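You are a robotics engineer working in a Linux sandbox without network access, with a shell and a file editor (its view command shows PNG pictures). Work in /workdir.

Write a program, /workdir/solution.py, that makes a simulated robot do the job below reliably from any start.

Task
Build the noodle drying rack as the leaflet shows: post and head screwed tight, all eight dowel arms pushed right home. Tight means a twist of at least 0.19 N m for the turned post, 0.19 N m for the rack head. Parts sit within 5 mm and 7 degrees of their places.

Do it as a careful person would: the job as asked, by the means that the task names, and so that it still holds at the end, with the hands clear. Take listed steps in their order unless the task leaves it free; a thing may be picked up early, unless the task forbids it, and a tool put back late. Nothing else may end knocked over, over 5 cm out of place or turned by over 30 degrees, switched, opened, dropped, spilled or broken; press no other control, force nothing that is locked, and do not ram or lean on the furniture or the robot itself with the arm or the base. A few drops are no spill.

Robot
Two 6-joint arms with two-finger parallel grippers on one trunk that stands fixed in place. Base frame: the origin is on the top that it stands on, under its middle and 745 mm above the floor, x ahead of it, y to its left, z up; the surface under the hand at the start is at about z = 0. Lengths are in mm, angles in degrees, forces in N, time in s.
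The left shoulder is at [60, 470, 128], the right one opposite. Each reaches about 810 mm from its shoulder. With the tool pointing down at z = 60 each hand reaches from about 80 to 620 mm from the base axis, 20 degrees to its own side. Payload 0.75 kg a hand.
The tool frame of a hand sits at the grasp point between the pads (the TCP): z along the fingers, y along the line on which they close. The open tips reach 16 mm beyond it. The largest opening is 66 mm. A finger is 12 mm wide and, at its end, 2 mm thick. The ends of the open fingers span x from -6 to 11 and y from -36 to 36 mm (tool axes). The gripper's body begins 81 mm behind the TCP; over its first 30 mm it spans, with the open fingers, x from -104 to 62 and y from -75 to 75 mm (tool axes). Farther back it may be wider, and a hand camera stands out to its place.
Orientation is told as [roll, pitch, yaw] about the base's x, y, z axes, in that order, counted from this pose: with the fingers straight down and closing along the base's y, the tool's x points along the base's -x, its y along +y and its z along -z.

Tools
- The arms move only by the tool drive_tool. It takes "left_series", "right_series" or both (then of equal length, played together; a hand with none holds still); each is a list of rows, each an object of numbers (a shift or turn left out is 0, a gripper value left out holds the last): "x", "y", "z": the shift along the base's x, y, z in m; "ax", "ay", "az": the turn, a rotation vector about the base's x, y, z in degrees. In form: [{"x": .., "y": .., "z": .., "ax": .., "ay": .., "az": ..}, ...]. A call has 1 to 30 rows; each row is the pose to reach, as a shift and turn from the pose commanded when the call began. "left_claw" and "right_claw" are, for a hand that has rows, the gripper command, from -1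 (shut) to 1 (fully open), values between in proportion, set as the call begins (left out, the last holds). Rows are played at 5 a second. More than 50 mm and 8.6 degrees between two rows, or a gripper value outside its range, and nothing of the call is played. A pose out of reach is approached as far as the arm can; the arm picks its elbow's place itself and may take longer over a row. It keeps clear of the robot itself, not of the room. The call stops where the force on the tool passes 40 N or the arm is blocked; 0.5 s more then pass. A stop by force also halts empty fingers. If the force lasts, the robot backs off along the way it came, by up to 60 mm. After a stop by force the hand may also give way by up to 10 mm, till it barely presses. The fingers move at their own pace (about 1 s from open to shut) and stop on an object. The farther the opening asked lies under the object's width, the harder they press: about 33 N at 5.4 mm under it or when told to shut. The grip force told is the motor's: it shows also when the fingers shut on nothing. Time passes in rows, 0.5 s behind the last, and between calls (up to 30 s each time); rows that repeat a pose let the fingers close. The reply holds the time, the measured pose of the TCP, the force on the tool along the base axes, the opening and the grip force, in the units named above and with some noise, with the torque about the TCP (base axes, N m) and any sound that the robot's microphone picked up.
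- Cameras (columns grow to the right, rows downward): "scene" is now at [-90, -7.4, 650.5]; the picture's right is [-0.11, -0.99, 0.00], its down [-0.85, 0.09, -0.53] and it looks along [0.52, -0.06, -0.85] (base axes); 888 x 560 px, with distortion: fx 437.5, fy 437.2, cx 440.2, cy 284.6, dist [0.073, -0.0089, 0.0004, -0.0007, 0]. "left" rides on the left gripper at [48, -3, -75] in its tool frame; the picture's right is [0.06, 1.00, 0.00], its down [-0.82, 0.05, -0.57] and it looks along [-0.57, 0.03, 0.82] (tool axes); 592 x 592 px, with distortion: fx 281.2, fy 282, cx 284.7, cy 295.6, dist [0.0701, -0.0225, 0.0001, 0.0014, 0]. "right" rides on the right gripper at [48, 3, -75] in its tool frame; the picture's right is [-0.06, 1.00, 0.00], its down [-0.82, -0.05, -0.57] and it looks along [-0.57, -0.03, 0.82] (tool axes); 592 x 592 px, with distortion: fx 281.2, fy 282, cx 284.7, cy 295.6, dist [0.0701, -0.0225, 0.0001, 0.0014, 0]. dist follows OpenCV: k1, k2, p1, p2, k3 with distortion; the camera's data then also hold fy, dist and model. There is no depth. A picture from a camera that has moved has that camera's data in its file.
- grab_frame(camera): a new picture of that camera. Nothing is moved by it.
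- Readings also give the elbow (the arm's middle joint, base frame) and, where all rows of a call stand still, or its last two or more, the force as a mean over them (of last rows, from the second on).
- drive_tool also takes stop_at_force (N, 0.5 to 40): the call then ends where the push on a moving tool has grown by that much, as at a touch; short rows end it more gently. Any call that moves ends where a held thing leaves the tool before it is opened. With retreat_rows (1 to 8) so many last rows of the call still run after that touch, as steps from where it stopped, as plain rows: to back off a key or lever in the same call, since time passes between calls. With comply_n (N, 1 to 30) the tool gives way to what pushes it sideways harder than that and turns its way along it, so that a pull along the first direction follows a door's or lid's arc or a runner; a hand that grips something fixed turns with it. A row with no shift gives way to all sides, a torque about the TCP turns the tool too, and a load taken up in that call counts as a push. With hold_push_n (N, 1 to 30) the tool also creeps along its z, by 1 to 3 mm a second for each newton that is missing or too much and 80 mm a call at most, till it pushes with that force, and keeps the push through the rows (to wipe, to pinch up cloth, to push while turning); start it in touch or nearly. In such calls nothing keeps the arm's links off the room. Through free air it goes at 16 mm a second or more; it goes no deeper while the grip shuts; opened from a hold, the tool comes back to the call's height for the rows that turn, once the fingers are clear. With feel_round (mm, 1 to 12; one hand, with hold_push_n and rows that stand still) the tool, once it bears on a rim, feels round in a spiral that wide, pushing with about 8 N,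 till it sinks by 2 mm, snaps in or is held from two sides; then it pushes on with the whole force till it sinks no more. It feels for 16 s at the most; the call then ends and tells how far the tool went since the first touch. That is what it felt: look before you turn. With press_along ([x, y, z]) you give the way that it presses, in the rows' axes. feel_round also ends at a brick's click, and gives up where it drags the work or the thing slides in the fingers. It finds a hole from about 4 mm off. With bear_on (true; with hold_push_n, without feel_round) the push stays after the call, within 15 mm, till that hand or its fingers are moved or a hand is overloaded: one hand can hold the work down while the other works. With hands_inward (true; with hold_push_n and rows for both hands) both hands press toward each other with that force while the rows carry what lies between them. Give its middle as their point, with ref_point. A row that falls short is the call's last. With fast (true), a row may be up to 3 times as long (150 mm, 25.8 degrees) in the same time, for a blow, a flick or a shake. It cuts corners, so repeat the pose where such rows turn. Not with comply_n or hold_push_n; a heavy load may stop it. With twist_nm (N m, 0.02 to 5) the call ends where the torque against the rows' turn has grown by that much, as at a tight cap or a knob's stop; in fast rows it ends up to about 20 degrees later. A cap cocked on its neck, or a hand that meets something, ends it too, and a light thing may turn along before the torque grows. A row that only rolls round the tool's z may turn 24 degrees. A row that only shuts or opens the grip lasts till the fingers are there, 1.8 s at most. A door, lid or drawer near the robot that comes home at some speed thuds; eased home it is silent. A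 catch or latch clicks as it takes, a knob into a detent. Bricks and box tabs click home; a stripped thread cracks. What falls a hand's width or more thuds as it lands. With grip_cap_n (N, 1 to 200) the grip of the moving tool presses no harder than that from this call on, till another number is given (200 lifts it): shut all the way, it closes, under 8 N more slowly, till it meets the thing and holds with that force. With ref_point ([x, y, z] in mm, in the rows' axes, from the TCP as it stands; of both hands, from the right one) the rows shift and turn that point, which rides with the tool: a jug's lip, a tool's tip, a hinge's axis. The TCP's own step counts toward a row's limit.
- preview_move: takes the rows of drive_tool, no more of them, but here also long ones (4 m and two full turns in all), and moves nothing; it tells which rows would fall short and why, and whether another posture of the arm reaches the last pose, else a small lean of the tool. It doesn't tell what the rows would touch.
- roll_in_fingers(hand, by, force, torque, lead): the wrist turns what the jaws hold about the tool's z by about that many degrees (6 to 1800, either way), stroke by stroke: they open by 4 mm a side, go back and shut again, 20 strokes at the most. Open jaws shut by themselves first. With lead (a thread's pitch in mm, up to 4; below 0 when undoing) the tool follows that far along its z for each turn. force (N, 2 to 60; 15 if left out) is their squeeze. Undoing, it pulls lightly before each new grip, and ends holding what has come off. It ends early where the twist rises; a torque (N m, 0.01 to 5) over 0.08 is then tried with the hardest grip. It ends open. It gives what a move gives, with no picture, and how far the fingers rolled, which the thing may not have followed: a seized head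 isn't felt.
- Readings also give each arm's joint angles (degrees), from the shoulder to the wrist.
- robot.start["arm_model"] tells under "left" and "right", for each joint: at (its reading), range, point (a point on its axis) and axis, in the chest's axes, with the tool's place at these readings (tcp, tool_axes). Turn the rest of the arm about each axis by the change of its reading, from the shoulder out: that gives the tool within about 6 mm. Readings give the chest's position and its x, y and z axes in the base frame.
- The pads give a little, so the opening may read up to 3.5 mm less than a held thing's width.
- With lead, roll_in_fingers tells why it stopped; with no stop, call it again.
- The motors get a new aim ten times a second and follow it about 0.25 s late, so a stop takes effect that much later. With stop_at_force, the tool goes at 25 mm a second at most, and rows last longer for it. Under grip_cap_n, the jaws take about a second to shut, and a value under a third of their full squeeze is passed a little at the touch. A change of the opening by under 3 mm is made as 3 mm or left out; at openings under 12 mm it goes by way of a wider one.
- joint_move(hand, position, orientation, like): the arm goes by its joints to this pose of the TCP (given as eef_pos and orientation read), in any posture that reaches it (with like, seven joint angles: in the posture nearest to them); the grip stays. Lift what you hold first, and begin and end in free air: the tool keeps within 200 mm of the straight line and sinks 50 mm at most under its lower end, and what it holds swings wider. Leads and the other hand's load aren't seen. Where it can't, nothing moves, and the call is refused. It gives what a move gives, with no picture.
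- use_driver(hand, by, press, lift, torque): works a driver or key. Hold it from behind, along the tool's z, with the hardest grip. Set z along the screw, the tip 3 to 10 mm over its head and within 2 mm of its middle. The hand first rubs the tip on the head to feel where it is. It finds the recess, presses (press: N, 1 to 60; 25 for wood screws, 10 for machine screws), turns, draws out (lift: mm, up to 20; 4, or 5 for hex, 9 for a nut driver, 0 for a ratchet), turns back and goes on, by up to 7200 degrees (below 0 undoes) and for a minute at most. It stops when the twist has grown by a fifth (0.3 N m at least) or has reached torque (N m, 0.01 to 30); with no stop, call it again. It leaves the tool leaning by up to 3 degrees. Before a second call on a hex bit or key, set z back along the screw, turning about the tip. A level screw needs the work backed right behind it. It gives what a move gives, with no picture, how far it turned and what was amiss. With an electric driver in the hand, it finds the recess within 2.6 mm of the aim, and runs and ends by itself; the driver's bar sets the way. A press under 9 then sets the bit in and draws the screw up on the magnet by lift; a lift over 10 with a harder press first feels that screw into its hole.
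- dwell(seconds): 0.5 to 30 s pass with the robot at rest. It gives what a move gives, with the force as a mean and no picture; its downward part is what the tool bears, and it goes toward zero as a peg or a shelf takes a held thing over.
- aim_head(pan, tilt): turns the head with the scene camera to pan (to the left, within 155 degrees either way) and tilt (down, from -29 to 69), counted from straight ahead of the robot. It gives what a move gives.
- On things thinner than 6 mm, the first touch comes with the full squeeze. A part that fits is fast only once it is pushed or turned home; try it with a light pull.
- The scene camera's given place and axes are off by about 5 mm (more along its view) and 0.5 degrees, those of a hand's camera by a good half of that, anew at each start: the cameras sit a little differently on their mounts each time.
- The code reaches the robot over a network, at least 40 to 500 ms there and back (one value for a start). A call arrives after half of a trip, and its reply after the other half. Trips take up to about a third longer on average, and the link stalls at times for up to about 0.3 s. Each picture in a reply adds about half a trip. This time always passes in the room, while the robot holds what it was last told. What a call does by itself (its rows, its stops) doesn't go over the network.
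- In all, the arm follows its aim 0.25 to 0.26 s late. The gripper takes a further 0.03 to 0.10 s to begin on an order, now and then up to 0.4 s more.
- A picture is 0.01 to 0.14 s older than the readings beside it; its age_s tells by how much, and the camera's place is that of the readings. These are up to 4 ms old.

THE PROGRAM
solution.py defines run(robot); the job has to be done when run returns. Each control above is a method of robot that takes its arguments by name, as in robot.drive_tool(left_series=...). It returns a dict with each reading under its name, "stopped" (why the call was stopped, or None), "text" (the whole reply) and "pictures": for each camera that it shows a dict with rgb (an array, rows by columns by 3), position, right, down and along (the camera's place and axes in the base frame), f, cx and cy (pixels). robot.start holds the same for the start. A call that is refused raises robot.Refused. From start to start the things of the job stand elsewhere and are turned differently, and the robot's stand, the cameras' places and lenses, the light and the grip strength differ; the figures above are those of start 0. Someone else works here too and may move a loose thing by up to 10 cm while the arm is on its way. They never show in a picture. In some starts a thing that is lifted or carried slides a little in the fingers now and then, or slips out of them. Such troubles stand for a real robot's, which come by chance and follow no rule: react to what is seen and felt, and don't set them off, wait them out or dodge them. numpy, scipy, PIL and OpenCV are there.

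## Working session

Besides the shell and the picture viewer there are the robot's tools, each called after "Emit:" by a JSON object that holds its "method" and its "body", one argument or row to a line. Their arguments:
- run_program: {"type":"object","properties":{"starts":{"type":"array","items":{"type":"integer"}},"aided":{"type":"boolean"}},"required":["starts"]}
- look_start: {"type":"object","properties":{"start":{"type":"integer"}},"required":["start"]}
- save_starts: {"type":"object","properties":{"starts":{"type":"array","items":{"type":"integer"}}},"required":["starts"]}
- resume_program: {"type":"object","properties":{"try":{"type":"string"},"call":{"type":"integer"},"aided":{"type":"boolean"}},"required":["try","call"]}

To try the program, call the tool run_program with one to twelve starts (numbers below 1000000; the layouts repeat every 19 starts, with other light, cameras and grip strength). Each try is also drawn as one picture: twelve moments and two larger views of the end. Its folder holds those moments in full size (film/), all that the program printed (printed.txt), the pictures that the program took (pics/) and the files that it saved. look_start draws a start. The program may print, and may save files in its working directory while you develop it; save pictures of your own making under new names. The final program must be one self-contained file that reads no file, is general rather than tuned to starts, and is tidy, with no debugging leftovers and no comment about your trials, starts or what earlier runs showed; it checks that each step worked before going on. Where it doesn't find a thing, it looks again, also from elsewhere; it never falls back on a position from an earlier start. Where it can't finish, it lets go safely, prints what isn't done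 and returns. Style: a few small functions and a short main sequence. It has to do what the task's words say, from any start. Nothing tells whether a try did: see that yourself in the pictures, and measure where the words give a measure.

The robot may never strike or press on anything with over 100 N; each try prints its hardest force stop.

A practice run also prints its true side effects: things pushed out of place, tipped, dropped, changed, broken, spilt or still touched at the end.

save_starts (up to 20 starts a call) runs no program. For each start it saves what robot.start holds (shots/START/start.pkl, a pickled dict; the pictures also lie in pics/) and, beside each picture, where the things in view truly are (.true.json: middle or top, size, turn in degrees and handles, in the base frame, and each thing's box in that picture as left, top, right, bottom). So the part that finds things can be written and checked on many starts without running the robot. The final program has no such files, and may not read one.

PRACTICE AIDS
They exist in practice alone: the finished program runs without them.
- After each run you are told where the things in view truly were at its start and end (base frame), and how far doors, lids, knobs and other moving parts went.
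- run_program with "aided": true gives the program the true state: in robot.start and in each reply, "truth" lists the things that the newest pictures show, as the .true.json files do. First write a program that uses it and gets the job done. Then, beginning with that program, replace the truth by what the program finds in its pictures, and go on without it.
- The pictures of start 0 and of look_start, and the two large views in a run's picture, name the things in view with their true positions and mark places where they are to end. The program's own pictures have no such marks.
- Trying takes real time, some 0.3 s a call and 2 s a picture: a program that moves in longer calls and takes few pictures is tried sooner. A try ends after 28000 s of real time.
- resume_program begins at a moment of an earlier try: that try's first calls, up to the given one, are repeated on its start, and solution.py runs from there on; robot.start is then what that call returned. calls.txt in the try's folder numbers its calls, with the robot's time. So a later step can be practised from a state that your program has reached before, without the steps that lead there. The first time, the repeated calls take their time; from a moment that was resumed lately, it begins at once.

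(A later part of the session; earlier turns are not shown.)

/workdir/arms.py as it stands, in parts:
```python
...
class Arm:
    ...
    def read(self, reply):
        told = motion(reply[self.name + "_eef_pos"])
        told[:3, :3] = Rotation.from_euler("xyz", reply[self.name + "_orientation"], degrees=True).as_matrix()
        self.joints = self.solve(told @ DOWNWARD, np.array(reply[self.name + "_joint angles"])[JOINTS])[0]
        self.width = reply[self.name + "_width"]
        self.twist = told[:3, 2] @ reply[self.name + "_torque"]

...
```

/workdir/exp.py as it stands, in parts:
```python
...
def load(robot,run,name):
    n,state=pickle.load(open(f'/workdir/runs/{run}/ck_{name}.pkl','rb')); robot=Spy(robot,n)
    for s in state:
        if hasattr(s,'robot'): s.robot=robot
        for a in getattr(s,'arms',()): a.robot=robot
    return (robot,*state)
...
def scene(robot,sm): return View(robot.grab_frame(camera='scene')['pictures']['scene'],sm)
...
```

```bash
cd /workdir; cat task.py; cat debug.py
```

```text
from arms import *
# ---------------------------------------------------------------- the workplace

SEAT = {FOOT: 0, POST: 26, HEAD: 202}
STUD = 13.5
TOP_GRIP = {FOOT: (42, 8), POST: (176, 38), HEAD: (51, 32)}
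HOLE_DEPTH = 22
TIGHT = 0.4
VIEWPOINTS = [(220, 240, 200, -90, 0), (170, 280, 160, -20, -10), (300, 270, 180, -160, 5), (320, 60, 200, 150, 0),
              (230, 20, 170, 70, 5), (200, 150, 200, 40, -15), (140, 120, 150, -30, 20)]


class Rack:
    """The foot and what a picture shows on it: the post, the head, and the dowels by their hole's number."""

    def __init__(self, view, foot):
        self.foot, self.parts, self.spokes = foot, [foot], {}
        post, head = (Mounted(shape, foot, motion(Z * (SEAT[shape] + 2)), [0.7, 0.7, 3, 0.3, 0.3, 5])
                      for shape in (POST, HEAD))
        for part in (post, head):
            fit([view], [foot, part], reaches=(5, 3, 2))
            part.accept([0.5, 0.5, 0.3, 0.3, 0.3, 5])
        dbg(('  rack', foot.at(0), *[support(view, p) for p in (foot, post, head)], post.at(0), head.at(0)))
        if support(view, head) > 0.35:
            self.parts += [post, head]
            self.find_spokes(view)
        elif support(view, post) > 0.45:
            self.parts += [post]

    @property
    def top(self):
        return self.parts[-1]

    def find_spokes(self, view):
        head = self.top
        angles = np.arange(360)
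        rays, hub = np.array([heading(angle) for angle in angles]), head.at(16)
        pale = np.clip(sample(view.tint, view.project(hub - Z * 6 + rays[:, None] * np.arange(120, 160, 5)[:, None])), 0, 0.15)
        pale = pale.mean(axis=1)
        rim = sample(view.light, view.project(hub + rays[:, None] * 44)).ravel()
        dark = np.clip(gaussian_filter1d(rim, 15, mode="wrap") - rim, 0, None) * (rays @ unit(view.pose[:3, 3] - hub) > 0.3)
        score = gaussian_filter1d((4 * pale + dark).reshape(8, 45).sum(axis=0), 2, mode="wrap")
        head.rough = head.rough @ motion(turn=Z * (score.argmax() - bearing(head.pose[:3, 0])))
        for k in range(8):
            if pale[score.argmax() + 45 * k] > 0.06:
                spoke = Mounted(DOWEL, head, mouth(k) @ motion(-Z * HOLE_DEPTH, Y * 3.2), [0.3, 0.3, 8, 1.5, 0.4, 0.01])
                fit([view], [spoke, *self.parts], reaches=(8, 5, 3, 2))
                dbg(('    spoke', k, pale[score.argmax() + 45 * k], support(view, spoke), spoke.offset.value[2]))
                if support(view, spoke) > 0.35:
                    self.spokes[k] = spoke
        fit([view], self.features(), reaches=(4, 3, 2))
        dbg(('    yaw', bearing(head.pose[:3, 0]), score.argmax(), score.max(), np.median(score), head.at(0)))

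    def features(self):
        """All that there is to see of the rack."""
        empty = [k for k in range(8) if k not in self.spokes]
        return [*self.parts, *self.spokes.values()] + [Holes(self.top, empty)] * (self.top.shape is HEAD)

    def socket(self, k):
        return self.top.pose @ mouth(k)

    def is_home(self, k):
        """Whether hole k has its dowel right home. That shows best where the dowel points to one side."""
        sideways = abs(self.socket(k)[1, 2]) > 0.9
        return k in self.spokes and self.spokes[k].offset.value[2] < (1.6 if sideways else 4)


class Bench:
    """The two arms, the scene camera and what they find on the table."""

    def __init__(self, robot):
        self.robot = robot
        self.arms = left, right = Arm(robot, "left"), Arm(robot, "right")
        left.other, right.other = right, left
        self.mount = Unknown([3, 3, 5, 0.5, 0.5, 0.5])

    def nearest(self, point):
        return min(self.arms, key=lambda arm: norm(arm.toward(point)))

    def look(self):
        return View(self.robot.grab_frame(camera="scene")["pictures"]["scene"], self.mount)

    def overview(self):
        for arm in self.arms:
            arm.park()
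        return self.look()

    def search(self, view, finder, what):
        """What the finder gives for this view or, failing that, for views of the hands from above."""
        found = finder(view)
        for arm in self.arms:
            for x, y, facing in ((330, 330, -30), (250, 330, 100), (330, 200, -90)):
                if not found:
                    arm.travel(hand_pose([x, arm.side * y, 330], arm.side * facing, -15))
                    found = finder(arm.look())
            arm.park()
        if not found:
            raise Trouble(f"{what} is nowhere to be seen")
        return found

    def survey(self):
        """An overview, and the rack as it stands."""
        view = self.overview()
        dbg_dump('survey', view, self)
        return view, Rack(view, self.search(view, lambda v: loose(v, FOOT), "the foot")[0])


def loose(view, shape):
    """The feet, posts or heads that seem to stand or lie on the table, the clearest first."""
    return find(view, shape, shape is not POST, {FOOT: 12, POST: 23, HEAD: 22}[shape])


def loose_dowels(view, known):
    """The dowels that lie on their rests or on the table, and are not mere likenesses of known parts."""
    known, dowels = list(known), []
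    for dowel in find(view, DOWEL, False, 20, 16):
        axes = [part.at(height) for part in known + dowels for height in np.linspace(0, part.shape.length, 30)]
        apart = norm(view.project(np.reshape(axes, (-1, 3))) - view.project(dowel.middle), axis=1)
        if dowel.support > 0.58 and (apart > 10).all():
            dowels.append(dowel)
    return dowels


def loose_parts(view):
    """The foot, post, head and dowels, as far as the picture shows them on the table."""
    parts = [part for shape in (FOOT, POST, HEAD) for part in loose(view, shape)[:1]]
    return parts + loose_dowels(view, parts)


def calibrate(bench):
    """Fits the arms' joint offsets and the cameras' mounts to pictures of the parts from several sides."""
    for unknown in [bench.mount] + [u for arm in bench.arms for u in arm.unknowns]:
        unknown.value[:] = 0
    views = [bench.overview()]
    parts = loose_parts(views[0])
    if len(parts) < 4:
        raise Trouble("too few parts are to be seen")
    for arm in bench.arms:
        for x, y, z, facing, lean in VIEWPOINTS:
            arm.travel(hand_pose([x, arm.side * y, z], arm.side * facing, lean))
            views.append(arm.look())
            aim(views[-1], parts)
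            fit(views, parts, [u for view in views for u in view.unknowns], reaches=(16, 10, 5))
        arm.park()
    fit(views, parts, [u for view in views for u in view.unknowns], reaches=(6, 4, 3, 2, 2))
    borne_out = [np.mean(np.abs(np.concatenate([measure(view, part, 3)[2] for part in parts])) < 1.2) for view in views]
    dbg(('  calibrated', len(parts), (np.array(borne_out) * 100).round(), bench.mount.value, *[np.r_[a.offsets.value, a.base.value[:3]] for a in bench.arms]))
    dbg(('  plays', np.array([norm(v.play.value[:3]) for v in views[1:]]), [p.middle for p in parts[:3]]))
    return np.sort(borne_out)[2] > 0.45


# ---------------------------------------------------------------- handling

def reach_for(arm, part, pose, opening, around=(), heights=(80, 28)):
    """Brings the open hand down to a pose round a part, and looks again on the way. Gives the grasp."""
    grasp = inv(part.pose) @ pose
    arm.enter(raised(pose, max(heights[0], 230 - pose[2, 3])), opening)
    for height in heights:
        arm.settle(arm.within_reach(raised(part.pose @ grasp, height)), 4)
        view = arm.look()
        dbg_dump('hover', view, part, around)
        dbg_before = part.middle
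        fit([view], [part, *around], reaches=(20, 12, 7, 4, 3, 2))
        dbg(('  hover', arm.name, part.shape.name, height, support(view, part), part.middle, part.middle - dbg_before))
        if support(view, part) < 0.4:
            raise Trouble(f"the {part.shape.name} is not where it was")
    arm.settle(arm.within_reach(raised(part.pose @ grasp, 24)), 2.5)
    arm.settle(part.pose @ grasp, 1.5)
    return grasp


def shut_on(arm, part, width):
    arm.grip(0)
    if not -4.5 < arm.width - width < 2:
        raise Trouble(f"the {arm.name} hand has not got the {part.shape.name}")


def take(arm, part, pose, opening, width):
    """Grips a loose part."""
    grasp = reach_for(arm, part, pose, opening)
    shut_on(arm, part, width)
    arm.load, arm.held = part, inv(grasp)


def release(arm, opening):
    """Opens the hand and draws it back along its fingers."""
    arm.let_go(opening)
    arm.move(arm.within_reach(arm.pose @ motion(-Z * 35)))


def put_down(arm, place):
    """Lowers the load onto the table and lets go."""
    goal = place @ inv(arm.held)
    arm.settle(raised(goal, 8), 2.5)
    arm.press(raised(goal, -2))
    release(arm, arm.width + 20)


def put_back(arm):
    """Returns the load to where it lay."""
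    place = arm.load.pose
    arm.leave()
    arm.enter(raised(place @ inv(arm.held), 0 if arm.load.shape is FOOT else 200))
    put_down(arm, place)


def sight(bench, arms, rack):
    """Finds from new pictures how the loads sit in the fingers and just where the rack stands."""
    views = [bench.look()] + [arm.look() for arm in arms]
    dbg_dump('sight', views, rack)
    loads = [Held(view) for view in views[1:]]
    fit(views[:1], rack.features(), reaches=(8, 5, 3))
    for load in loads:
        fit([load.view], [load], reaches=(24, 16, 10, 6, 3, 2))
    fit(views, rack.features() + loads, reaches=(8, 5, 3, 2, 2))
    for load in loads:
        dbg(('  sight', load.view.arm.name, load.offset.value, load.view.play.value, support(load.view, load), support(views[0], load),
             'rack', support(load.view, rack.top), support(views[0], rack.top), rack.top.at(0), 'origin', load.at(0)))
        if support(load.view, load) < 0.35:
            raise Trouble(f"the {load.shape.name} does not sit in the hand as it should")
        load.view.arm.held = inv(load.view.arm.pose) @ load.pose
    if max(support(views[0], part) for part in rack.parts) < 0.35:
        raise Trouble("the rack is not where it was")


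def before(arm, socket, gap):
    """The tool's pose at which the load's end is so far in front of a socket."""
    return socket @ motion(Z * gap) @ inv(arm.held)


def offset_from(arm, socket):
    """Where the load's end is, in the socket's axes."""
    return (inv(socket) @ arm.pose @ arm.held)[:3, 3]


def guide(sockets, gaps):
    """Brings each arm's load up to its socket in short steps, correcting the soft joints on the way."""
    for gap in gaps:
        drive({arm: arm.commands(arm.line(before(arm, socket, gap), count=2)) for arm, socket in sockets.items()})
        for arm in sockets:
            arm.learn_lag()
    dbg(('  guided', *[offset_from(arm, socket) for arm, socket in sockets.items()]))


# ---------------------------------------------------------------- foot, post and head

def room_at(points, parts):
    """How far the foot's rim would be from the other parts and from the dowels' rests."""
    room = np.full(len(points), 40.0)
    for part in parts:
        axis = np.array([part.at(height)[:2] for height in np.linspace(0, part.shape.length, 12)])
        margin = 22 if part.shape is DOWEL else part.shape.profile[:, 0].max()
        room = np.minimum(room, norm(points[:, None, :2] - axis, axis=2).min(axis=1) - margin - 95)
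    return room


def is_handy(bench, point, slack=0):
    """Whether a rack there has its arms clear of the mast, and its head within reach from above."""
    return point[0] > 212 - slack and abs(point[1]) < 70 + slack and norm(bench.nearest(point).toward(point)) < 478 + slack


def place_foot(bench):
    view, rack = bench.survey()
    foot = rack.foot
    if is_handy(bench, foot.at(0), 8):
        return True
    others = [part for part in loose_parts(view) if part.shape is not FOOT]
    spots = np.array([[x, y, 0] for x in range(214, 300, 4) for y in range(-68, 70, 4)], float)
    spots = spots[[is_handy(bench, spot) for spot in spots]]
    spot = spots[np.argmax(room_at(spots, others) - 0.1 * norm(spots - foot.at(0), axis=1))]
    height = 10 if room_at(np.linspace(foot.at(0), spot), others).min() > 0 else 70
    arm = bench.nearest((foot.at(0) + spot) / 2)
    facing = bearing(arm.toward(spot))
    dbg(('  spot', spot, height, arm.name, room_at(spot[None], others)))
    take(arm, foot, arm.within_reach(hand_pose(foot.at(TOP_GRIP[FOOT][0]), facing)), 40, TOP_GRIP[FOOT][1])
    arm.way_out = []
    arm.settle(raised(arm.pose, height), 4)
    arm.settle(motion(spot + Z * height) @ inv(arm.held), 4)
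    put_down(arm, motion(spot))
    arm.move(raised(arm.pose, 100))
    return False


def fetch(bench, view, shape):
    """Picks up the post by its shaft or the head by its knob. Gives the arm that holds it."""
    part = bench.search(view, lambda v: loose(v, shape), "the " + shape.name)[0]
    arm = bench.nearest(part.middle)
    if shape is POST:
        poses = [hand_pose(part.at(105) + Z * 2, bearing(-part.axis), lean) for lean in (15, 25, 5, 35)]
    else:
        poses = [hand_pose(part.at(52.5), -arm.side * facing, 25) for facing in (50, 80, 20)]
    take(arm, part, max(poses, key=arm.ease), 54, 30 if shape is POST else 32)
    arm.way_out = [arm.within_reach(raised(arm.pose, 250))]
    arm.leave()
    return arm


def set_on_stud(bench, arm, rack):
    """Lowers the load onto the rack's stud, and lets go once it has dropped over it."""
    shape = arm.load.shape
    height = SEAT[shape] + STUD

    def socket(yaw):
        return motion(rack.top.at(0) * [1, 1, 0] + Z * height, Z * yaw)

    def suits(yaw):
        pose = before(arm, socket(yaw), 10)
        return arm.ease(pose) - abs(wrap(bearing(pose[:3, 2]) + arm.side * 100)) / 20

    yaw = max(range(0, 360, 10), key=suits)
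    arm.enter(before(arm, socket(yaw), 110 if shape is POST else 45))
    dbg(('  yaw', yaw, bearing(arm.pose[:3, 2]), arm.joints))
    for aside in ((0, 0), (0, 0), (2, 0), (-2, 0), (0, 2), (0, -2)):
        arm.settle(before(arm, socket(yaw), 28), 3, arm.held[:3, 3])
        sight(bench, [arm], rack)
        stud = socket(yaw) @ motion([*aside, 0])
        guide({arm: stud}, (22, 16, 11, 7, 3))
        arm.press(before(arm, stud, -14))
        dbg(('  pressed', offset_from(arm, stud)))
        sight(bench, [arm], rack)
        end = offset_from(arm, socket(yaw))
        dbg(('  on stud', end))
        if end[2] < -5 and norm(end[:2]) < 4:
            arm.press(before(arm, socket(yaw), end[2]))
            release(arm, 60)
            arm.way_out = [arm.within_reach(raised(arm.pose @ motion(-Z * 70), 20))] * (shape is POST)
            return
    raise Trouble(f"the {shape.name} does not go onto its stud")


def reach_for_top(bench, rack, turn):
    """Brings the nearer hand round the rack's top from above, ready to turn it by so much. Gives that arm."""
    part = rack.top
    arm = bench.nearest(part.at(0))
    height, width = TOP_GRIP[part.shape]
    pose = hand_pose(part.at(height), bearing(arm.toward(part.at(0))) + turn / 2)
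    reach_for(arm, part, pose, width + 24, rack.parts[:-1], heights=(45,))
    return arm


def screw_tight(bench, rack):
    """Turns the top part down its stud, stroke by stroke, till it resists with more than enough twist."""
    part, arm = rack.top, reach_for_top(bench, rack, 270)
    height, width = TOP_GRIP[part.shape]
    facing, level, seated = bearing(-arm.pose[:3, 0]), SEAT[part.shape] + height, False

    def upright(z, facing):
        return hand_pose([*arm.pose[:2, 3], z], facing)

    for stroke in range(14):
        shut_on(arm, part, width)
        z = level + max(0, 5 - stroke)
        arm.press(upright(z, facing), -Z * (10 if seated else 6))
        twists = [0, 0]
        while seated and len(twists) < 17 and min(twists[-2:]) < TIGHT:
            arm.roll(4, 4)
            twists.append(arm.twist)
        tight = min(twists[-2:]) > 0.8 * TIGHT
        if not tight:
            seated = bool(arm.roll(270 - 4 * (len(twists) - 2), 18, twist_nm=0.12)) or stroke > 8
        dbg(('  stroke', stroke, arm.pose[:3, 3], seated, arm.twist, round(arm.joints[5]), (np.array(twists[2:]) * 100).round()))
        arm.press(upright(z, bearing(-arm.pose[:3, 0])))
        if tight:
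            release(arm, width + 24)
            return
        arm.grip(width + 14)
        arm.roll(30 - (facing - bearing(-arm.pose[:3, 0]) + 30) % 360, 23)
        if seated:
            arm.confirm()
    raise Trouble(f"the {part.shape.name} does not get tight")


def mount(bench, shape):
    view, rack = bench.survey()
    if rack.top.shape is shape:
        screw_tight(bench, rack)
        return True
    set_on_stud(bench, fetch(bench, view, shape), rack)
    return False


# ---------------------------------------------------------------- dowels

def turn_rack(bench, rack, angle):
    """Turns the whole rack by its knob, the way that tightens the screws."""
    arm = reach_for_top(bench, rack, angle)
    shut_on(arm, rack.top, TOP_GRIP[HEAD][1])
    arm.roll(angle + 2, 10)
    arm.press(arm.pose)
    release(arm, 56)


def dowel_grasp(dowel, lean):
    """The tool's pose for a dowel whose first end is to go into the hole."""
    depth = 9 if dowel.middle[2] > 13 else 11.5
    return hand_pose(dowel.at(100), bearing(-dowel.axis), lean) @ motion(-Z * depth)


def fetch_dowel(bench, view, arm, rack, socket):
    """Picks up the dowel on this arm's side that is nearest to the rack, and holds it in front of a hole."""
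    def finder(view):
        dowels = loose_dowels(view, [*rack.parts[1:], *rack.spokes.values()])
        dowels.sort(key=lambda dowel: norm(dowel.middle - rack.foot.middle))
        return [dowel for dowel in dowels if bench.nearest(dowel.middle) is arm]

    found = bench.search(view, finder, f"a dowel for the {arm.name} hand")
    dbg(('  dowels', arm.name, [(d.middle[:2].round().tolist(), round(d.support, 2)) for d in found]))
    angle = wrap(bearing(found[0].axis), 180) + 180
    options = [(lying(DOWEL, found[0].middle, angle + flip), lean) for lean in (25, 15, 35, 5) for flip in (0, 180)]
    dowel, lean = max(options, key=lambda option: arm.ease(dowel_grasp(*option)))
    take(arm, dowel, dowel_grasp(dowel, lean), 30, 12)
    arm.move(raised(arm.pose, 80))
    arm.enter(raised(before(arm, socket, 150), 15))


def regrip_dowel(arm, rack, k):
    """Takes hold of the dowel that is already in hole k."""
    spoke = rack.spokes[k]
    grasp = reach_for(arm, spoke, dowel_grasp(spoke, 25), 30, rack.parts, heights=(60, 28))
    shut_on(arm, spoke, 12)
    arm.load, arm.held = None, inv(grasp)


def push_home(bench, rack, holes):
    """Pushes two opposite dowels in at once, so that each hand backs the other."""
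    def sockets(arms):
        return {arm: rack.socket(holes[arm]) for arm in arms}

    def gaps():
        return {arm: offset_from(arm, socket)[2] for arm, socket in sockets(holes).items()}

    for _ in range(4):
        outside = [arm for arm in holes if arm.load]
        if outside:
            for arm, socket in sockets(outside).items():
                arm.settle(before(arm, socket, 45), 2, arm.held[:3, 3])
            sight(bench, outside, rack)
            guide(sockets(outside), (35, 27, 20, 14, 9, 4))
        start = gaps()
        for gap, force in ((-1, 0), (-6, 0), (-11, 0), (-16, 0), (-22, 0), (-25, 4), (-25, 8)):
            drive({arm: arm.commands(arm.line(before(arm, socket, min(gap, start[arm])), count=2) + arm.bend(-socket[:3, 2] * force))
                   for arm, socket in sockets(holes).items()})
            dbg(('    push', gap, force, *[offset_from(arm, socket) for arm, socket in sockets(holes).items()]))
        fit([bench.look()], rack.features(), reaches=(16, 10, 5, 3, 2))
        end = gaps()
        dbg(('  pushed', list(end.values()), rack.top.at(0)))
        drive({arm: arm.commands(arm.line(before(arm, socket, end[arm]), count=2)) for arm, socket in sockets(holes).items()})
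        for arm in holes:
            if end[arm] < -12:
                arm.load = None
        if not any(arm.load for arm in holes):
            break
    for arm in holes:
        if not arm.load:
            arm.let_go(28)
    for arm in holes:
        if not arm.load:
            arm.move(raised(arm.pose, 45))
            arm.way_out = [motion(rack.socket(holes[arm])[:3, 2] * 120) @ arm.pose]
    if any(arm.load for arm in holes):
        raise Trouble("a dowel does not go into its hole")


def add_dowels(bench):
    view, rack = bench.survey()
    if rack.top.shape is not HEAD:
        raise Trouble("the head is not to be seen on the post")
    turns = [(bearing(rack.socket(k)[:3, 2]) - 78) % 180 - 12 for k in range(8) if not rack.is_home(k)]
    if not turns:
        return True
    turn = min(turns, key=lambda turn: abs(turn - 80) * (turn > 12))
    if turn > 12:
        turn_rack(bench, rack, turn)
        return False
    holes = {arm: max(range(8), key=lambda k: arm.side * rack.socket(k)[1, 2]) for arm in bench.arms}
    for arm, k in holes.items():
        if k not in rack.spokes:
            fetch_dowel(bench, view, arm, rack, rack.socket(k))
    for arm, k in holes.items():
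        if k in rack.spokes:
            regrip_dowel(arm, rack, k)
    push_home(bench, rack, holes)
    return False


# ---------------------------------------------------------------- the job

def clear_hands(bench):
    """After trouble: whatever the hands hold goes back onto the table, and they go aside."""
    for arm in bench.arms:
        for _ in range(3):
            try:
                if arm.load:
                    put_back(arm)
                elif not arm.parked:
                    arm.let_go(min(arm.width + 25, OPEN))
                arm.park()
                break
            except (Trouble, bench.robot.Refused) as trouble:
                print("Trouble:", trouble)


def persist(bench, step, rounds):
    """Repeats a step, which looks at the state of things and does what is missing, till it reports success."""
    for _ in range(rounds):
        dbg_checkpoint(bench)
        try:
            if step(bench):
                return True
        except (Trouble, bench.robot.Refused) as trouble:
            print("Trouble:", trouble)
            clear_hands(bench)
    return False


STEPS = [("getting its bearings", calibrate, 3),
         ("moving the foot within reach", place_foot, 5),
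         ("screwing on the post", lambda bench: mount(bench, POST), 7),
         ("screwing on the head", lambda bench: mount(bench, HEAD), 7),
         ("pushing in the dowels", add_dowels, 24)]


def run(robot):
    bench = Bench(robot)
    for i, (name, step, rounds) in enumerate(STEPS):
        if not persist(bench, step, rounds):
            clear_hands(bench)
            print("Not done:", ", ".join(name for name, _, _ in STEPS[i:]))
            return
    print("The rack is built.")
import numpy as np, pickle, time
np.set_printoptions(suppress=True,precision=1,linewidth=250)
S=dict(n=0,step=0)
def dbg(*a):
    if len(a)==1:
        if not a[0]: return
        a=a[0] if isinstance(a[0],tuple) else a
    f=lambda x: round(float(x),2) if isinstance(x,(float,np.floating)) else [f(y) for y in x] if isinstance(x,list) else x
    print(f"[{S['n']}]",*[f(x) for x in a])
def dbg_checkpoint(bench):
    if 'spy' not in S: return
    pickle.dump((S['step'],bench),open(f"ck_{S['n']}.pkl",'wb')); print(f"== step {S['step']} call {S['n']} t {S.get('t')} cpu {time.process_time():.0f}")
class Spy:
    """counts calls, logs stops and changes of the truth"""
    def __init__(s,robot,n=0):
        s.r=robot; S['n']=n; S['spy']=1; s.start=robot.start; s.Refused=robot.Refused; s.seen={}; s.fresh=False; s.log(robot.start,True)
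    def log(s,r,quiet=False):
        T=r.get('truth') or []
        hd=[t for t in T if t['name']=='rack head' and t['centre'][2]>150]
        for t in T:
            key=(t['name'],*t['centre'],t['yaw'],t['tilt'])
            old=s.seen.setdefault(t['name'],[])
            if any(max(abs(a-b) for a,b in zip(key[1:],o[1:]))<1.1 for o in old): continue
            if t['name'] in('dowel arm','dowel rest'): old.append(key)
            else: old[:]=[key]
            extra=''
            if t['name']=='dowel arm' and hd and t['centre'][2]>150:
                d=np.array(t['centre'])-hd[0]['centre']; extra='r %.1f az %.0f'%(np.hypot(*d[:2]),np.degrees(np.arctan2(d[1],d[0])))
            if not quiet: print(f"[{S['n']}]      T",t['name'],[int(x) for x in t['centre']],'yaw',int(t['yaw']),'tilt',t['tilt'],[int(x) for x in t['foot_top_z']],extra)
    def __getattr__(s,k):
        if k.startswith('__'): raise AttributeError(k)
        f=getattr(s.r,k)
        def g(**a):
            S['n']+=1; r=f(**a); S['t']=r.get('time_s',S.get('t'))
            if k=='grab_frame': s.fresh=True; S['pic']=S.get('pic',0)+1; return r
            if s.fresh: s.log(r); s.fresh=False
            if r['stopped']: print(f"[{S['n']}]   !",r['stopped'][:150])
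            for l in r['text'].split('\n'):
                if l and not l.startswith(('left','right','time_s','chest','head pan','stopped','truth','stops so far')): print(f"[{S['n']}]   ~",l[:160])
            return r
        return g
    def __reduce__(s): return (int,())
def devrun(robot,task,resume=None,upto=9):
    patch_views()
    if resume:
        first,bench=pickle.load(open(f'/workdir/runs/{resume[0]}/ck_{resume[1]}.pkl','rb')); robot=Spy(robot,resume[1]); bench.robot=robot
        for a in bench.arms: a.robot=robot
    else: first=0; bench=task.Bench(Spy(robot))
    for i,(name,step,rounds) in enumerate(task.STEPS):
        if i<first or i>upto: continue
        S['step']=i
        if not task.persist(bench,step,rounds):
            task.clear_hands(bench); print('Not done',name); return
    print('BUILT')
def dbg_dump(name,*objects):
    if 'spy' in S: pickle.dump(objects,open(f"d_{S['n']}_{name}.pkl",'wb'))
def patch_views():
    import core,glob
    from dev import loadpic
    init=core.View.__init__
    def __init__(s,picture,*a):
        init(s,picture,*a); s.index=S.get('pic',0)
    def __getstate__(s): return {k:v for k,v in s.__dict__.items() if k not in('rgb','tint','light')}
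    def __setstate__(s,d):
        s.__dict__.update(d)
        if 'run' in S:
            f=[f for f in sorted(glob.glob(S['run']+'/pics/*.png'),key=lambda f:int(f.split('/')[-1].split('_')[0])) if '/000_' not in f][s.index-1]
            t=core.View.__new__(core.View); init(t,loadpic(f),None); s.rgb,s.tint,s.light,s.file=t.rgb,t.tint,t.light,f
    core.View.__init__,core.View.__getstate__,core.View.__setstate__=__init__,__getstate__,__setstate__
def undump(run,pattern):
    import glob
    S['run']=glob.glob(f'/workdir/runs/{run}*')[0]
    fs=sorted(glob.glob(S['run']+f'/d_{pattern}.pkl'),key=lambda f:int(f.split('/d_')[-1].split('_')[0]))
    for f in fs: yield (f.split('/')[-1],*pickle.load(open(f,'rb')))
```

```bash
cd /workdir; cat > build.py <<'F'
"""build.py: makes the single-file program final.py from core, arms and task."""
import ast, re, sys
def strip(src):
    tree=ast.parse(src); lines=src.split('\n'); drop=set()
    for n in ast.walk(tree):
        if isinstance(n,ast.ImportFrom) and n.module in('core','arms','debug'): drop|=set(range(n.lineno,n.end_lineno+1))
        elif isinstance(n,(ast.Expr,ast.Assign)) and lines[n.lineno-1].strip().startswith('dbg'): drop|=set(range(n.lineno,n.end_lineno+1))
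    return '\n'.join(l for i,l in enumerate(lines,1) if i not in drop).strip('\n')
out='\n\n\n'.join(strip(open(f).read()) for f in('core.py','arms.py','task.py'))+'\n'
assert 'dbg' not in out
ast.parse(out)
open(sys.argv[1] if len(sys.argv)>1 else 'final.py','w').write(out)
print(len(out.split('\n')),'lines; long:',[i for i,l in enumerate(out.split('\n'),1) if len(l)>120])
F
python build.py; python -m pyflakes final.py 2>&1 | head; grep -v "spoke\|push \|sight\|hover" runs/028_start0/printed.txt | sed -n 1,140p | cut -c1-200
```

```text
1204 lines; long: [584, 732, 735, 941, 1117, 1121]
python3.13: No module named pyflakes
== step 3 call 164 t None cpu 0
[169]   rack [247.   34.4  -0. ] 0.87 0.87 0.0 [246.7  34.5  26.4] [247.   34.4 204. ]
[170]      T fine semolina bag [565, 520, 85] yaw -80 tilt 0 [0, 170] 
[182]   yaw 20 100.12 [ 63.8  29.4  34.3  16.3  96.4 -33.4]
[187]      T rack head [247, 35, 264] yaw -99 tilt 0 [236, 292] 
[191]   guided [-0.3 -0.4  5.3]
[192]   pressed [-0.6  0.5 -9. ]
[194]   on stud [-0.   0.1 -8.9]
[195]      T rack head [246, 35, 234] yaw -98 tilt 0 [206, 261] 
== step 3 call 197 t 330.6 cpu 2
[200]   rack [246.8  34.   -0. ] 0.77 0.56 0.91 [246.5  34.2  26.8] [246.7  34.5 205.9]
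[200]     yaw 37.8 40 2.31 0.36 [246.6  34.5 205.9]
[213]   stroke 0 [245.4  35.1 255.8] False 0.04 -135 []
[219]   stroke 1 [246.8  34.8 253.7] False 0.08 -135 []
[225]   stroke 2 [247.   36.2 252.4] False 0.08 -135 []
[231]   stroke 3 [247.4  34.9 251.4] False 0.11 -135 []
[237]   stroke 4 [246.4  34.7 250.6] False 0.09 -135 []
[243]   ! stopped in row 8 (left hand): the torque grew by the amount asked; the commanded pose is now the measured one
[243]   stroke 5 [245.1  35.2 250.3] True -0.35 25 []
[256]   stroke 6 [247.6  36.8 250.2] True 0.67 110 [35. 38. 24. 14. 35. 40. 67.]
== step 4 call 259 t 430.2 cpu 3
[264]   rack [247.5  36.1  -0. ] 0.78 0.55 0.87 [247.1  36.4  26.1] [247.   36.8 201.2]
[264]     yaw 18.22 20 2.15 0.4 [246.9  36.9 201.3]
[265]      T noodle rack foot [247, 38, 20] yaw 163 tilt 0 [0, 40] 
[265]      T turned post [247, 38, 121] yaw 61 tilt 0 [26, 215] 
[265]      T rack head [247, 38, 229] yaw -117 tilt 0 [201, 256] 
== step 4 call 276 t 457.7 cpu 3
[280]   rack [250.9  39.5  -0.1] 0.79 0.54 0.89 [250.7  39.6  26.6] [250.7  40.  200.8]
[280]     yaw 12.33 14 2.21 0.4 [250.6  40.  200.9]
[281]      T noodle rack foot [250, 41, 20] yaw 112 tilt 0 [0, 40] 
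[281]      T turned post [250, 41, 121] yaw 10 tilt 0 [26, 215] 
[281]      T rack head [250, 41, 229] yaw -168 tilt 0 [201, 256] 
== step 4 call 291 t 483.3 cpu 4
[295]   rack [253.6  43.9  -0.1] 0.73 0.55 0.87 [253.2  44.   26.3] [253.3  44.3 200.9]
[295]     yaw 18.72 21 2.09 0.45 [253.2  44.3 200.9]
[296]      T noodle rack foot [253, 45, 20] yaw 28 tilt 0 [0, 40] 
[296]      T turned post [253, 45, 121] yaw -73 tilt 0 [26, 215] 
[296]      T rack head [253, 45, 229] yaw 108 tilt 0 [201, 256] 
== step 4 call 308 t 511.2 cpu 4
[312]   rack [257.7  46.7  -0.1] 0.84 0.6 0.9 [257.3  46.8  25.8] [257.4  47.3 201. ]
[312]     yaw 27.87 30 1.8 0.44 [257.2  47.3 201. ]
[313]      T noodle rack foot [257, 48, 20] yaw -8 tilt 0 [0, 40] 
[313]      T turned post [257, 48, 121] yaw -109 tilt 0 [26, 215] 
[313]      T rack head [257, 48, 229] yaw 72 tilt 0 [201, 256] 
== step 4 call 325 t 537.9 cpu 5
[329]   rack [260.9  52.5  -0.1] 0.83 0.59 0.92 [260.5  52.5  26.1] [260.6  52.8 201.3]
[329]     yaw 8.47 10 2.37 0.33 [260.5  52.8 201.3]
[329]   dowels left [([204.0, 194.0], np.float64(0.97)), ([199.0, 239.0], np.float64(0.96)), ([197.0, 282.0], np.float64(0.99)), ([192.0, 325.0], np.float64(1.0))]
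[330]      T noodle rack foot [260, 54, 20] yaw -72 tilt 0 [0, 40] 
[330]      T turned post [260, 54, 121] yaw -174 tilt 0 [26, 215] 
[330]      T rack head [260, 54, 229] yaw 8 tilt 0 [201, 256] 
[344]   dowels right [([171.0, -182.0], np.float64(0.96)), ([172.0, -225.0], np.float64(0.94)), ([173.0, -268.0], np.float64(0.81)), ([174.0, -311.0], np.float64(0.83))]
[349]      T dowel arm [284, 542, 310] yaw -60 tilt 26 [272, 347] r 488.6 az 87
[363]      T dowel arm [239, 208, 216] yaw -82 tilt 10 [209, 223] r 155.4 az 98
[363]      T dowel arm [281, -99, 216] yaw 98 tilt 11 [209, 224] r 154.4 az -82
[368]   guided [-1.2  0.   4. ] [0.2 0.2 3.9]
[376]   pushed [-22.09, -21.21] [261.3  52.6 201.3]
[377]      T dowel arm [247, 150, 218] yaw -81 tilt 12 [211, 225] r 98.0 az 98
[377]      T dowel arm [277, -44, 216] yaw 99 tilt 14 [207, 225] r 98.3 az -81
== step 4 call 381 t 623.5 cpu 8
[388]   rack [261.9  52.   -0. ] 0.83 0.59 0.89 [261.5  52.1  25.6] [261.5  52.4 201.2]
[388]     yaw 8.87 9 3.18 0.31 [261.5  52.4 201.2]
[389]      T dowel arm [247, 150, 214] yaw -81 tilt 15 [203, 225] r 98.0 az 98
[389]      T dowel arm [277, -44, 214] yaw 99 tilt 15 [203, 225] r 98.3 az -81
== step 4 call 399 t 652.3 cpu 8
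[403]   rack [263.8  54.4  -0.1] 0.79 0.52 0.88 [263.5  54.6  25.5] [263.5  54.9 201.3]
[403]     yaw 24.04 23 1.98 0.34 [263.4  54.9 201.3]
[404]      T noodle rack foot [263, 56, 20] yaw -146 tilt 0 [0, 40] 
[404]      T dowel arm [354, 95, 214] yaw -157 tilt 15 [203, 225] r 99.0 az 23
[404]      T dowel arm [173, 16, 214] yaw 23 tilt 15 [203, 225] r 98.5 az -156
[404]      T turned post [263, 56, 121] yaw 112 tilt 0 [26, 215] 
[404]      T rack head [263, 56, 229] yaw -66 tilt 0 [201, 256] 
== step 4 call 414 t 678.5 cpu 8
[418]   rack [267.8  57.8  -0. ] 0.69 0.54 0.85 [267.5  57.9  26. ] [267.4  58.3 201.2]
[418]     yaw 21.27 22 1.92 0.62 [267.4  58.3 201.2]
[419]      T noodle rack foot [267, 59, 20] yaw 167 tilt 0 [0, 40] 
[419]      T dowel arm [357, 18, 214] yaw 155 tilt 15 [203, 225] r 98.9 az -24
[419]      T dowel arm [177, 99, 214] yaw -24 tilt 15 [203, 225] r 98.5 az 156
[419]      T turned post [267, 59, 121] yaw 65 tilt 0 [26, 215] 
[419]      T rack head [267, 59, 229] yaw -114 tilt 0 [201, 256] 
== step 4 call 429 t 704.7 cpu 9
[433]   rack [268.4  59.4  -0. ] 0.79 0.58 0.89 [268.1  59.5  26.3] [268.2  60.  200.9]
[433]     yaw 4.44 4 2.3 0.4 [268.2  59.9 201. ]
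[433]   dowels left [([199.0, 239.0], np.float64(0.97)), ([196.0, 282.0], np.float64(1.0)), ([190.0, 325.0], np.float64(0.99))]
[434]      T noodle rack foot [268, 61, 20] yaw 60 tilt 0 [0, 40] 
[434]      T dowel arm [201, -14, 214] yaw 47 tilt 15 [202, 225] r 100.6 az -132
[434]      T dowel arm [333, 136, 214] yaw -131 tilt 15 [203, 225] r 99.2 az 49
[434]      T turned post [268, 61, 121] yaw -42 tilt 0 [26, 215] 
[434]      T rack head [268, 61, 229] yaw 140 tilt 0 [201, 256] 
[449]   dowels right [([170.0, -225.0], np.float64(0.91)), ([173.0, -268.0], np.float64(0.81)), ([173.0, -311.0], np.float64(0.83))]
[454]      T dowel arm [191, 329, 20] yaw 6 tilt 12 [13, 27] 
[454]      T dowel arm [195, 286, 20] yaw 6 tilt 11 [13, 27] 
[454]      T dowel rest [197, 263, 10] yaw -84 tilt 0 [0, 20] 
[467]   settle right 5 [ 0.1 -0.1 -1.4]
[471]      T dowel arm [255, 217, 216] yaw -86 tilt 11 [208, 223] r 156.5 az 95
[471]      T dowel arm [277, -94, 215] yaw 94 tilt 10 [208, 222] r 155.3 az -87
[471]      T dowel arm [170, -264, 20] yaw 1 tilt 12 [13, 27] 
[471]      T dowel arm [171, -307, 20] yaw 1 tilt 12 [13, 27] 
[471]      T dowel rest [170, -244, 10] yaw -89 tilt 0 [0, 20] 
[476]   guided [ 0.6 -1.4  4.8] [-0.1 -0.7  3.2]
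[484]   pushed [-22.43, -21.31] [269.4  59.8 200.9]
[485]      T dowel arm [262, 158, 218] yaw -86 tilt 13 [210, 225] r 97.3 az 94
[485]      T dowel arm [203, -14, 214] yaw 48 tilt 15 [202, 225] r 99.9 az -131
[485]      T dowel arm [279, -37, 216] yaw 96 tilt 13 [208, 224] r 98.5 az -84
== step 4 call 489 t 795.7 cpu 12
[496]   rack [269.5  59.4  -0. ] 0.81 0.56 0.89 [269.2  59.4  26.4] [269.3  59.8 201.1]
[496]     yaw 4.95 5 3.16 0.38 [269.2  59.8 201.1]
[497]      T dowel arm [262, 159, 214] yaw -86 tilt 15 [203, 225] r 98.2 az 94
[497]      T dowel arm [279, -37, 214] yaw 96 tilt 15 [203, 225] r 98.5 az -84
[506]   settle left 5 [-0.3 -0.1 -0.2]
== step 4 call 511 t 828.6 cpu 13
[515]   rack [273.   61.4  -0. ] 0.75 0.38 0.88 [272.7  61.3  25.7] [272.7  61.8 201.1]
[515]     yaw 45.04 44 2.18 0.53 [272.7  61.8 201.1]
[515]   dowels left [([196.0, 284.0], np.float64(1.0)), ([192.0, 327.0], np.float64(0.99))]
[516]      T noodle rack foot [272, 63, 20] yaw 11 tilt 0 [0, 40] 
[516]      T dowel arm [343, 132, 214] yaw -136 tilt 15 [203, 225] r 99.0 az 44
[516]      T dowel arm [172, 65, 214] yaw -2 tilt 15 [202, 225] r 100.0 az 179
[516]      T dowel arm [372, 62, 214] yaw 179 tilt 15 [202, 225] r 100.0 az -1
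[516]      T dowel arm [203, -8, 214] yaw 45 tilt 15 [203, 225] r 99.0 az -134
[516]      T turned post [272, 63, 121] yaw -91 tilt 0 [26, 215] 
[516]      T rack head [272, 63, 229] yaw 91 tilt 0 [201, 256] 
[531]   dowels right [([172.0, -266.0], np.float64(0.8)), ([173.0, -309.0], np.float64(0.86))]
[536]      T dowel arm [282, 541, 317] yaw 120 tilt 18 [291, 343] r 478.1 az 89
[552]      T dowel arm [272, 219, 217] yaw 90 tilt 11 [210, 224] r 156.0 az 90
[552]      T dowel arm [273, -94, 217] yaw -90 tilt 11 [210, 224] r 157.0 az -90
[552]      T dowel arm [171, -307, 20] yaw 1 tilt 14 [13, 27] 
[557]   guided [-2.3 -0.5  3.4] [-0.1  1.9  4.3]
[565]   pushed [-22.24, -21.63] [272.7  61.8 201.1]
[566]      T dowel arm [273, 161, 217] yaw 89 tilt 11 [209, 225] r 99.0 az 90
[566]      T dowel arm [274, -36, 217] yaw -89 tilt 11 [210, 225] r 98.0 az -89
== step 4 call 570 t 911.7 cpu 16
[578]      T dowel arm [273, 161, 214] yaw 89 tilt 16 [203, 225] r 98.0 az 89
[578]      T dowel arm [274, -36, 214] yaw -89 tilt 15 [203, 225] r 99.0 az -89
[582]   rack [273.1  61.3  -0. ] 0.76 0.37 0.86 [272.8  61.3  25.6] [272.8  61.9 201. ]
[582]     yaw 0.35 0 3.11 0.52 [272.9  61.8 201. ]
== step 4 call 593 t 947.5 cpu 17
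[598]      T noodle rack foot [274, 65, 20] yaw -29 tilt 0 [0, 40] 
[598]      T dowel arm [337, 141, 214] yaw 50 tilt 15 [203, 225] r 98.7 az 50
[598]      T dowel arm [372, 74, 214] yaw -175 tilt 15 [203, 225] r 98.4 az 5
[598]      T dowel arm [197, 130, 214] yaw -41 tilt 15 [202, 225] r 100.8 az 140
```

```bash
cd /workdir; ls runs old; cat exp.py | head -120; for r in runs/02[0-6]*; do echo $r $(wc -l < $r/printed.txt); done
```

```text
old:
arms.py
core.py
exp.py

runs:
002_start0
003_start0
004_start0
005_start0
006_start0
007_start0
008_start0
009_start0
010_start0
011_start0
012_start0
013_start0
014_start0
015_start0
016_start0
017_start0
018_start0
019_start0
020_start0
021_start0
022_start0
023_start0
024_start0
025_start0
026_start0
026_start6
027_start0
028_start0
from arms import *
import pickle
class Spy:
    """counts calls and keeps the last reply"""
    def __init__(s,robot,n=0): s.r=robot; s.n=n; s.start=robot.start; s.Refused=robot.Refused; s.last=robot.start
    def __getattr__(s,k):
        f=getattr(s.r,k)
        def g(**a):
            s.n+=1; r=f(**a); s.last=r; return r
        return g
    def __reduce__(s): return (int,())
def save(name,robot,*state):
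    pickle.dump((robot.n,state),open(f'ck_{name}.pkl','wb')); print('== checkpoint',name,'call',robot.n)
def load(robot,run,name):
    n,state=pickle.load(open(f'/workdir/runs/{run}/ck_{name}.pkl','rb')); robot=Spy(robot,n)
    for s in state:
        if hasattr(s,'robot'): s.robot=robot
        for a in getattr(s,'arms',()): a.robot=robot
    return (robot,*state)
def mkarms(robot):
    L,R=Arm(robot,'left'),Arm(robot,'right'); L.other=R;R.other=L; return L,R
def park(a): a.travel(hand_pose([270,a.side*560,330],-a.side*60))
def scene(robot,sm): return View(robot.grab_frame(camera='scene')['pictures']['scene'],sm)
def calibrate(robot,L,R):
    sm=Unknown([3,3,5,.5,.5,.5])
    for a in(L,R): park(a)
    sv=scene(robot,sm)
    parts=find(sv,FOOT,1,12,1)+find(sv,HEAD,1,22,1)+find(sv,POST,0,23,1)+find(sv,DOWEL,0,20,10)[:8]
    views=[sv]
    for a in(L,R):
        s=a.side; c=np.mean([p.middle for p in parts[3:] if p.middle[1]*s>0],axis=0)*[1,1,0]
        for face,back,z,lean in((-90,-10,200,0),(-20,30,190,-10),(-160,80,180,5),(60,100,200,-15),(-90,30,150,15)):
            face=face*s
            a.travel(hand_pose(c-heading(face)*back+Z*z,face,lean))
            v=a.look(); aim(v,parts); views.append(v)
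            fit(views,parts,[u for w in views for u in w.unknowns],reaches=(16,10,5))
        park(a)
    fit(views,parts,[u for w in views for u in w.unknowns],reaches=(6,4,3,2,2))
    for a in(L,R): print(a.name,a.offsets.value,a.mount.value)
    print(sm.value,[p.middle for p in parts[:3]])
    return sm,parts
def err(a,g): return np.r_[(a.pose-g)[:3,3],turn_of(a.pose@inv(g))]
def up(T,h): return motion(Z*h)@T
def say(a,tag=''):
    r=a.robot.last
    extra=[l for l in r['text'].split('\n') if not l.startswith(('left','right','time_s','chest','head pan','stopped'))]
    print(tag,'t',r.get('time_s'),'p',a.pose[:3,3],'z',(a.pose[:3,2]*57.3)[:2],'F',a.force,'tw %.2f'%a.twist,'w',a.width,'roll',round(a.joints[5]),extra or '')
def tru(robot,*names):
    for t in robot.last.get('truth',[]):
        if any(n in t['name'] for n in names): print('     T',t['name'],t['centre'],'yaw',t['yaw'],'tilt',t['tilt'],t['foot_top_z'])
def inhand(a,shape,T,spread=(3,3,5,4,4,.01)):
    v=a.look(); p=Part(shape,T,spread); fit([v],[p]); return p,v
def dow(robot):
    T=robot.last.get('truth',[])
    ds=[t for t in T if t['name']=='dowel arm' and t['centre'][2]>100]
    hd=[t for t in T if t['name']=='rack head']
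    if not hd: return
    print('     head',hd[0]['centre'],hd[0]['yaw'],hd[0]['tilt'],' | '.join('r %.1f az %.1f z %d pitch %.1f yaw %d'%(norm((d:=np.array(t['centre'])-hd[0]['centre'])[:2]),bearing(d),t['centre'][2],np.degrees(np.arcsin((t['foot_top_z'][1]-t['foot_top_z'][0]-13.7)/150)),t['yaw']) for t in ds))
def both(pairs,**o):
    n=max(len(c) for a,c in pairs); args={}
    for a,c in pairs: args.update(a.rows(list(c)+[c[-1]]*(n-len(c))))
    return a.call('drive_tool',**args,**o)
def follow2(goals,count=2):
    both([(a,a.commands(a.line(g,count=count))) for a,g in goals.items()])
    for a in goals: a.lag=a.command-a.joints-FRICTION*a.sense
runs/020_start0 60
runs/021_start0 49
runs/022_start0 41
runs/023_start0 13
runs/024_start0 13
runs/025_start0 76
runs/026_start0 0
runs/026_start6 0
```

```bash
cd /workdir; grep -A12 "guided" runs/028_start0/printed.txt | sed -n 14,30p | cut -c1-200; ls runs/028_start0 | grep -v pkl; ls runs/028_start0/film; python - <<'F'
import json,glob
t=json.load(open(sorted(glob.glob('/workdir/shots/0/pics/*scene.true.json'))[0]))
for x in (t if isinstance(t,list) else t.get('things',t)): print(x)
F
```

```text
--
[368]   guided [-1.2  0.   4. ] [0.2 0.2 3.9]
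[369]     push -1 0 [ 1.  -0.3 -0.9] [ 0.2  1.8 -0.7]
[370]     push -6 0 [ 1.8  0.  -5.3] [ 0.9  0.8 -6.5]
[371]     push -11 0 [ 1.7  0.8 -9.8] [  0.9   0.7 -11.4]
[372]     push -16 0 [  1.2   0.3 -15.9] [  0.8   1.2 -16.4]
[373]     push -22 0 [  2.    0.7 -21.2] [  0.6   1.3 -21.1]
[374]     push -25 4 [  3.   -0.4 -21.9] [  3.1   2.9 -21.2]
[375]     push -25 8 [  3.8  -1.  -22.5] [  3.1   3.2 -20.9]
[376]   pushed [-22.09, -21.21] [261.3  52.6 201.3]
[377]      T dowel arm [247, 150, 218] yaw -81 tilt 12 [211, 225] r 98.0 az 98
[377]      T dowel arm [277, -44, 216] yaw 99 tilt 14 [207, 225] r 98.3 az -81
== step 4 call 381 t 623.5 cpu 8
[388]   rack [261.9  52.   -0. ] 0.83 0.59 0.89 [261.5  52.1  25.6] [261.5  52.4 201.2]
--
[476]   guided [ 0.6 -1.4  4.8] [-0.1 -0.7  3.2]
[477]     push -1 0 [-0.8 -0.6 -1.6] [-1.   0.9 -0.6]
calls.txt
film
film.png
pics
printed.txt
solution.py
00_0s.png
01_59s.png
02_139s.png
03_217s.png
04_319s.png
05_466s.png
06_603s.png
07_688s.png
08_789s.png
09_891s.png
10_1029s.png
11_1080s.png
{'name': 'noodle rack foot', 'centre': [260.0, 13.0, 20.0], 'size': [190.0, 190.0, 40.0], 'yaw': 165.0, 'tilt': 0, 'foot_top_z': [0.0, 40.0], 'box': [349, 262, 465, 367]}
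{'name': 'dowel arm', 'centre': [190.0, 326.0, 20.0], 'size': [150.0, 12.0, 12.0], 'yaw': 6.0, 'tilt': 10, 'foot_top_z': [13.0, 27.0], 'box': [190, 326, 207, 423]}
{'name': 'dowel arm', 'centre': [195.0, 283.0, 20.0], 'size': [150.0, 12.0, 12.0], 'yaw': 6.0, 'tilt': 10, 'foot_top_z': [13.0, 27.0], 'box': [224, 320, 236, 416]}
{'name': 'dowel arm', 'centre': [200.0, 241.0, 20.0], 'size': [150.0, 12.0, 12.0], 'yaw': 6.0, 'tilt': 10, 'foot_top_z': [13.0, 27.0], 'box': [255, 314, 265, 408]}
{'name': 'dowel arm', 'centre': [205.0, 196.0, 20.0], 'size': [150.0, 12.0, 12.0], 'yaw': 6.0, 'tilt': 10, 'foot_top_z': [13.0, 27.0], 'box': [284, 309, 298, 401]}
{'name': 'dowel arm', 'centre': [168.0, -180.0, 20.0], 'size': [150.0, 12.0, 12.0], 'yaw': 1.0, 'tilt': 10, 'foot_top_z': [13.0, 27.0], 'box': [520, 304, 553, 396]}
{'name': 'dowel arm', 'centre': [169.0, -223.0, 20.0], 'size': [150.0, 12.0, 12.0], 'yaw': 1.0, 'tilt': 10, 'foot_top_z': [13.0, 27.0], 'box': [547, 301, 582, 393]}
{'name': 'dowel arm', 'centre': [170.0, -266.0, 20.0], 'size': [150.0, 12.0, 12.0], 'yaw': 1.0, 'tilt': 10, 'foot_top_z': [13.0, 27.0], 'box': [572, 298, 610, 389]}
{'name': 'dowel arm', 'centre': [171.0, -309.0, 20.0], 'size': [150.0, 12.0, 12.0], 'yaw': 1.0, 'tilt': 10, 'foot_top_z': [13.0, 27.0], 'box': [598, 295, 639, 385]}
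{'name': 'turned post', 'centre': [453.0, 318.0, 23.0], 'size': [52.0, 52.0, 189.0], 'yaw': 85.0, 'tilt': 92, 'foot_top_z': [-7.0, 53.0], 'box': [173, 213, 287, 245]}
{'name': 'rack head', 'centre': [327.0, -314.0, 28.0], 'size': [90.0, 90.0, 55.0], 'yaw': -118.0, 'tilt': 0, 'foot_top_z': [0.0, 55.0], 'box': [562, 232, 620, 283]}
{'name': 'rack leaflet', 'centre': [524.0, -404.0, 133.0], 'size': [420.0, 193.0, 265.0], 'yaw': -90.0, 'tilt': 0, 'foot_top_z': [0.0, 265.0], 'box': [492, 16, 779, 224]}
{'name': 'dowel rest', 'centre': [170.0, -246.0, 10.0], 'size': [170.0, 112.0, 20.0], 'yaw': -89.0, 'tilt': 0, 'foot_top_z': [0.0, 20.0], 'box': [513, 304, 645, 389]}
{'name': 'dowel rest', 'centre': [198.0, 261.0, 10.0], 'size': [170.0, 112.0, 20.0], 'yaw': -84.0, 'tilt': 0, 'foot_top_z': [0.0, 20.0], 'box': [182, 318, 309, 416]}
```

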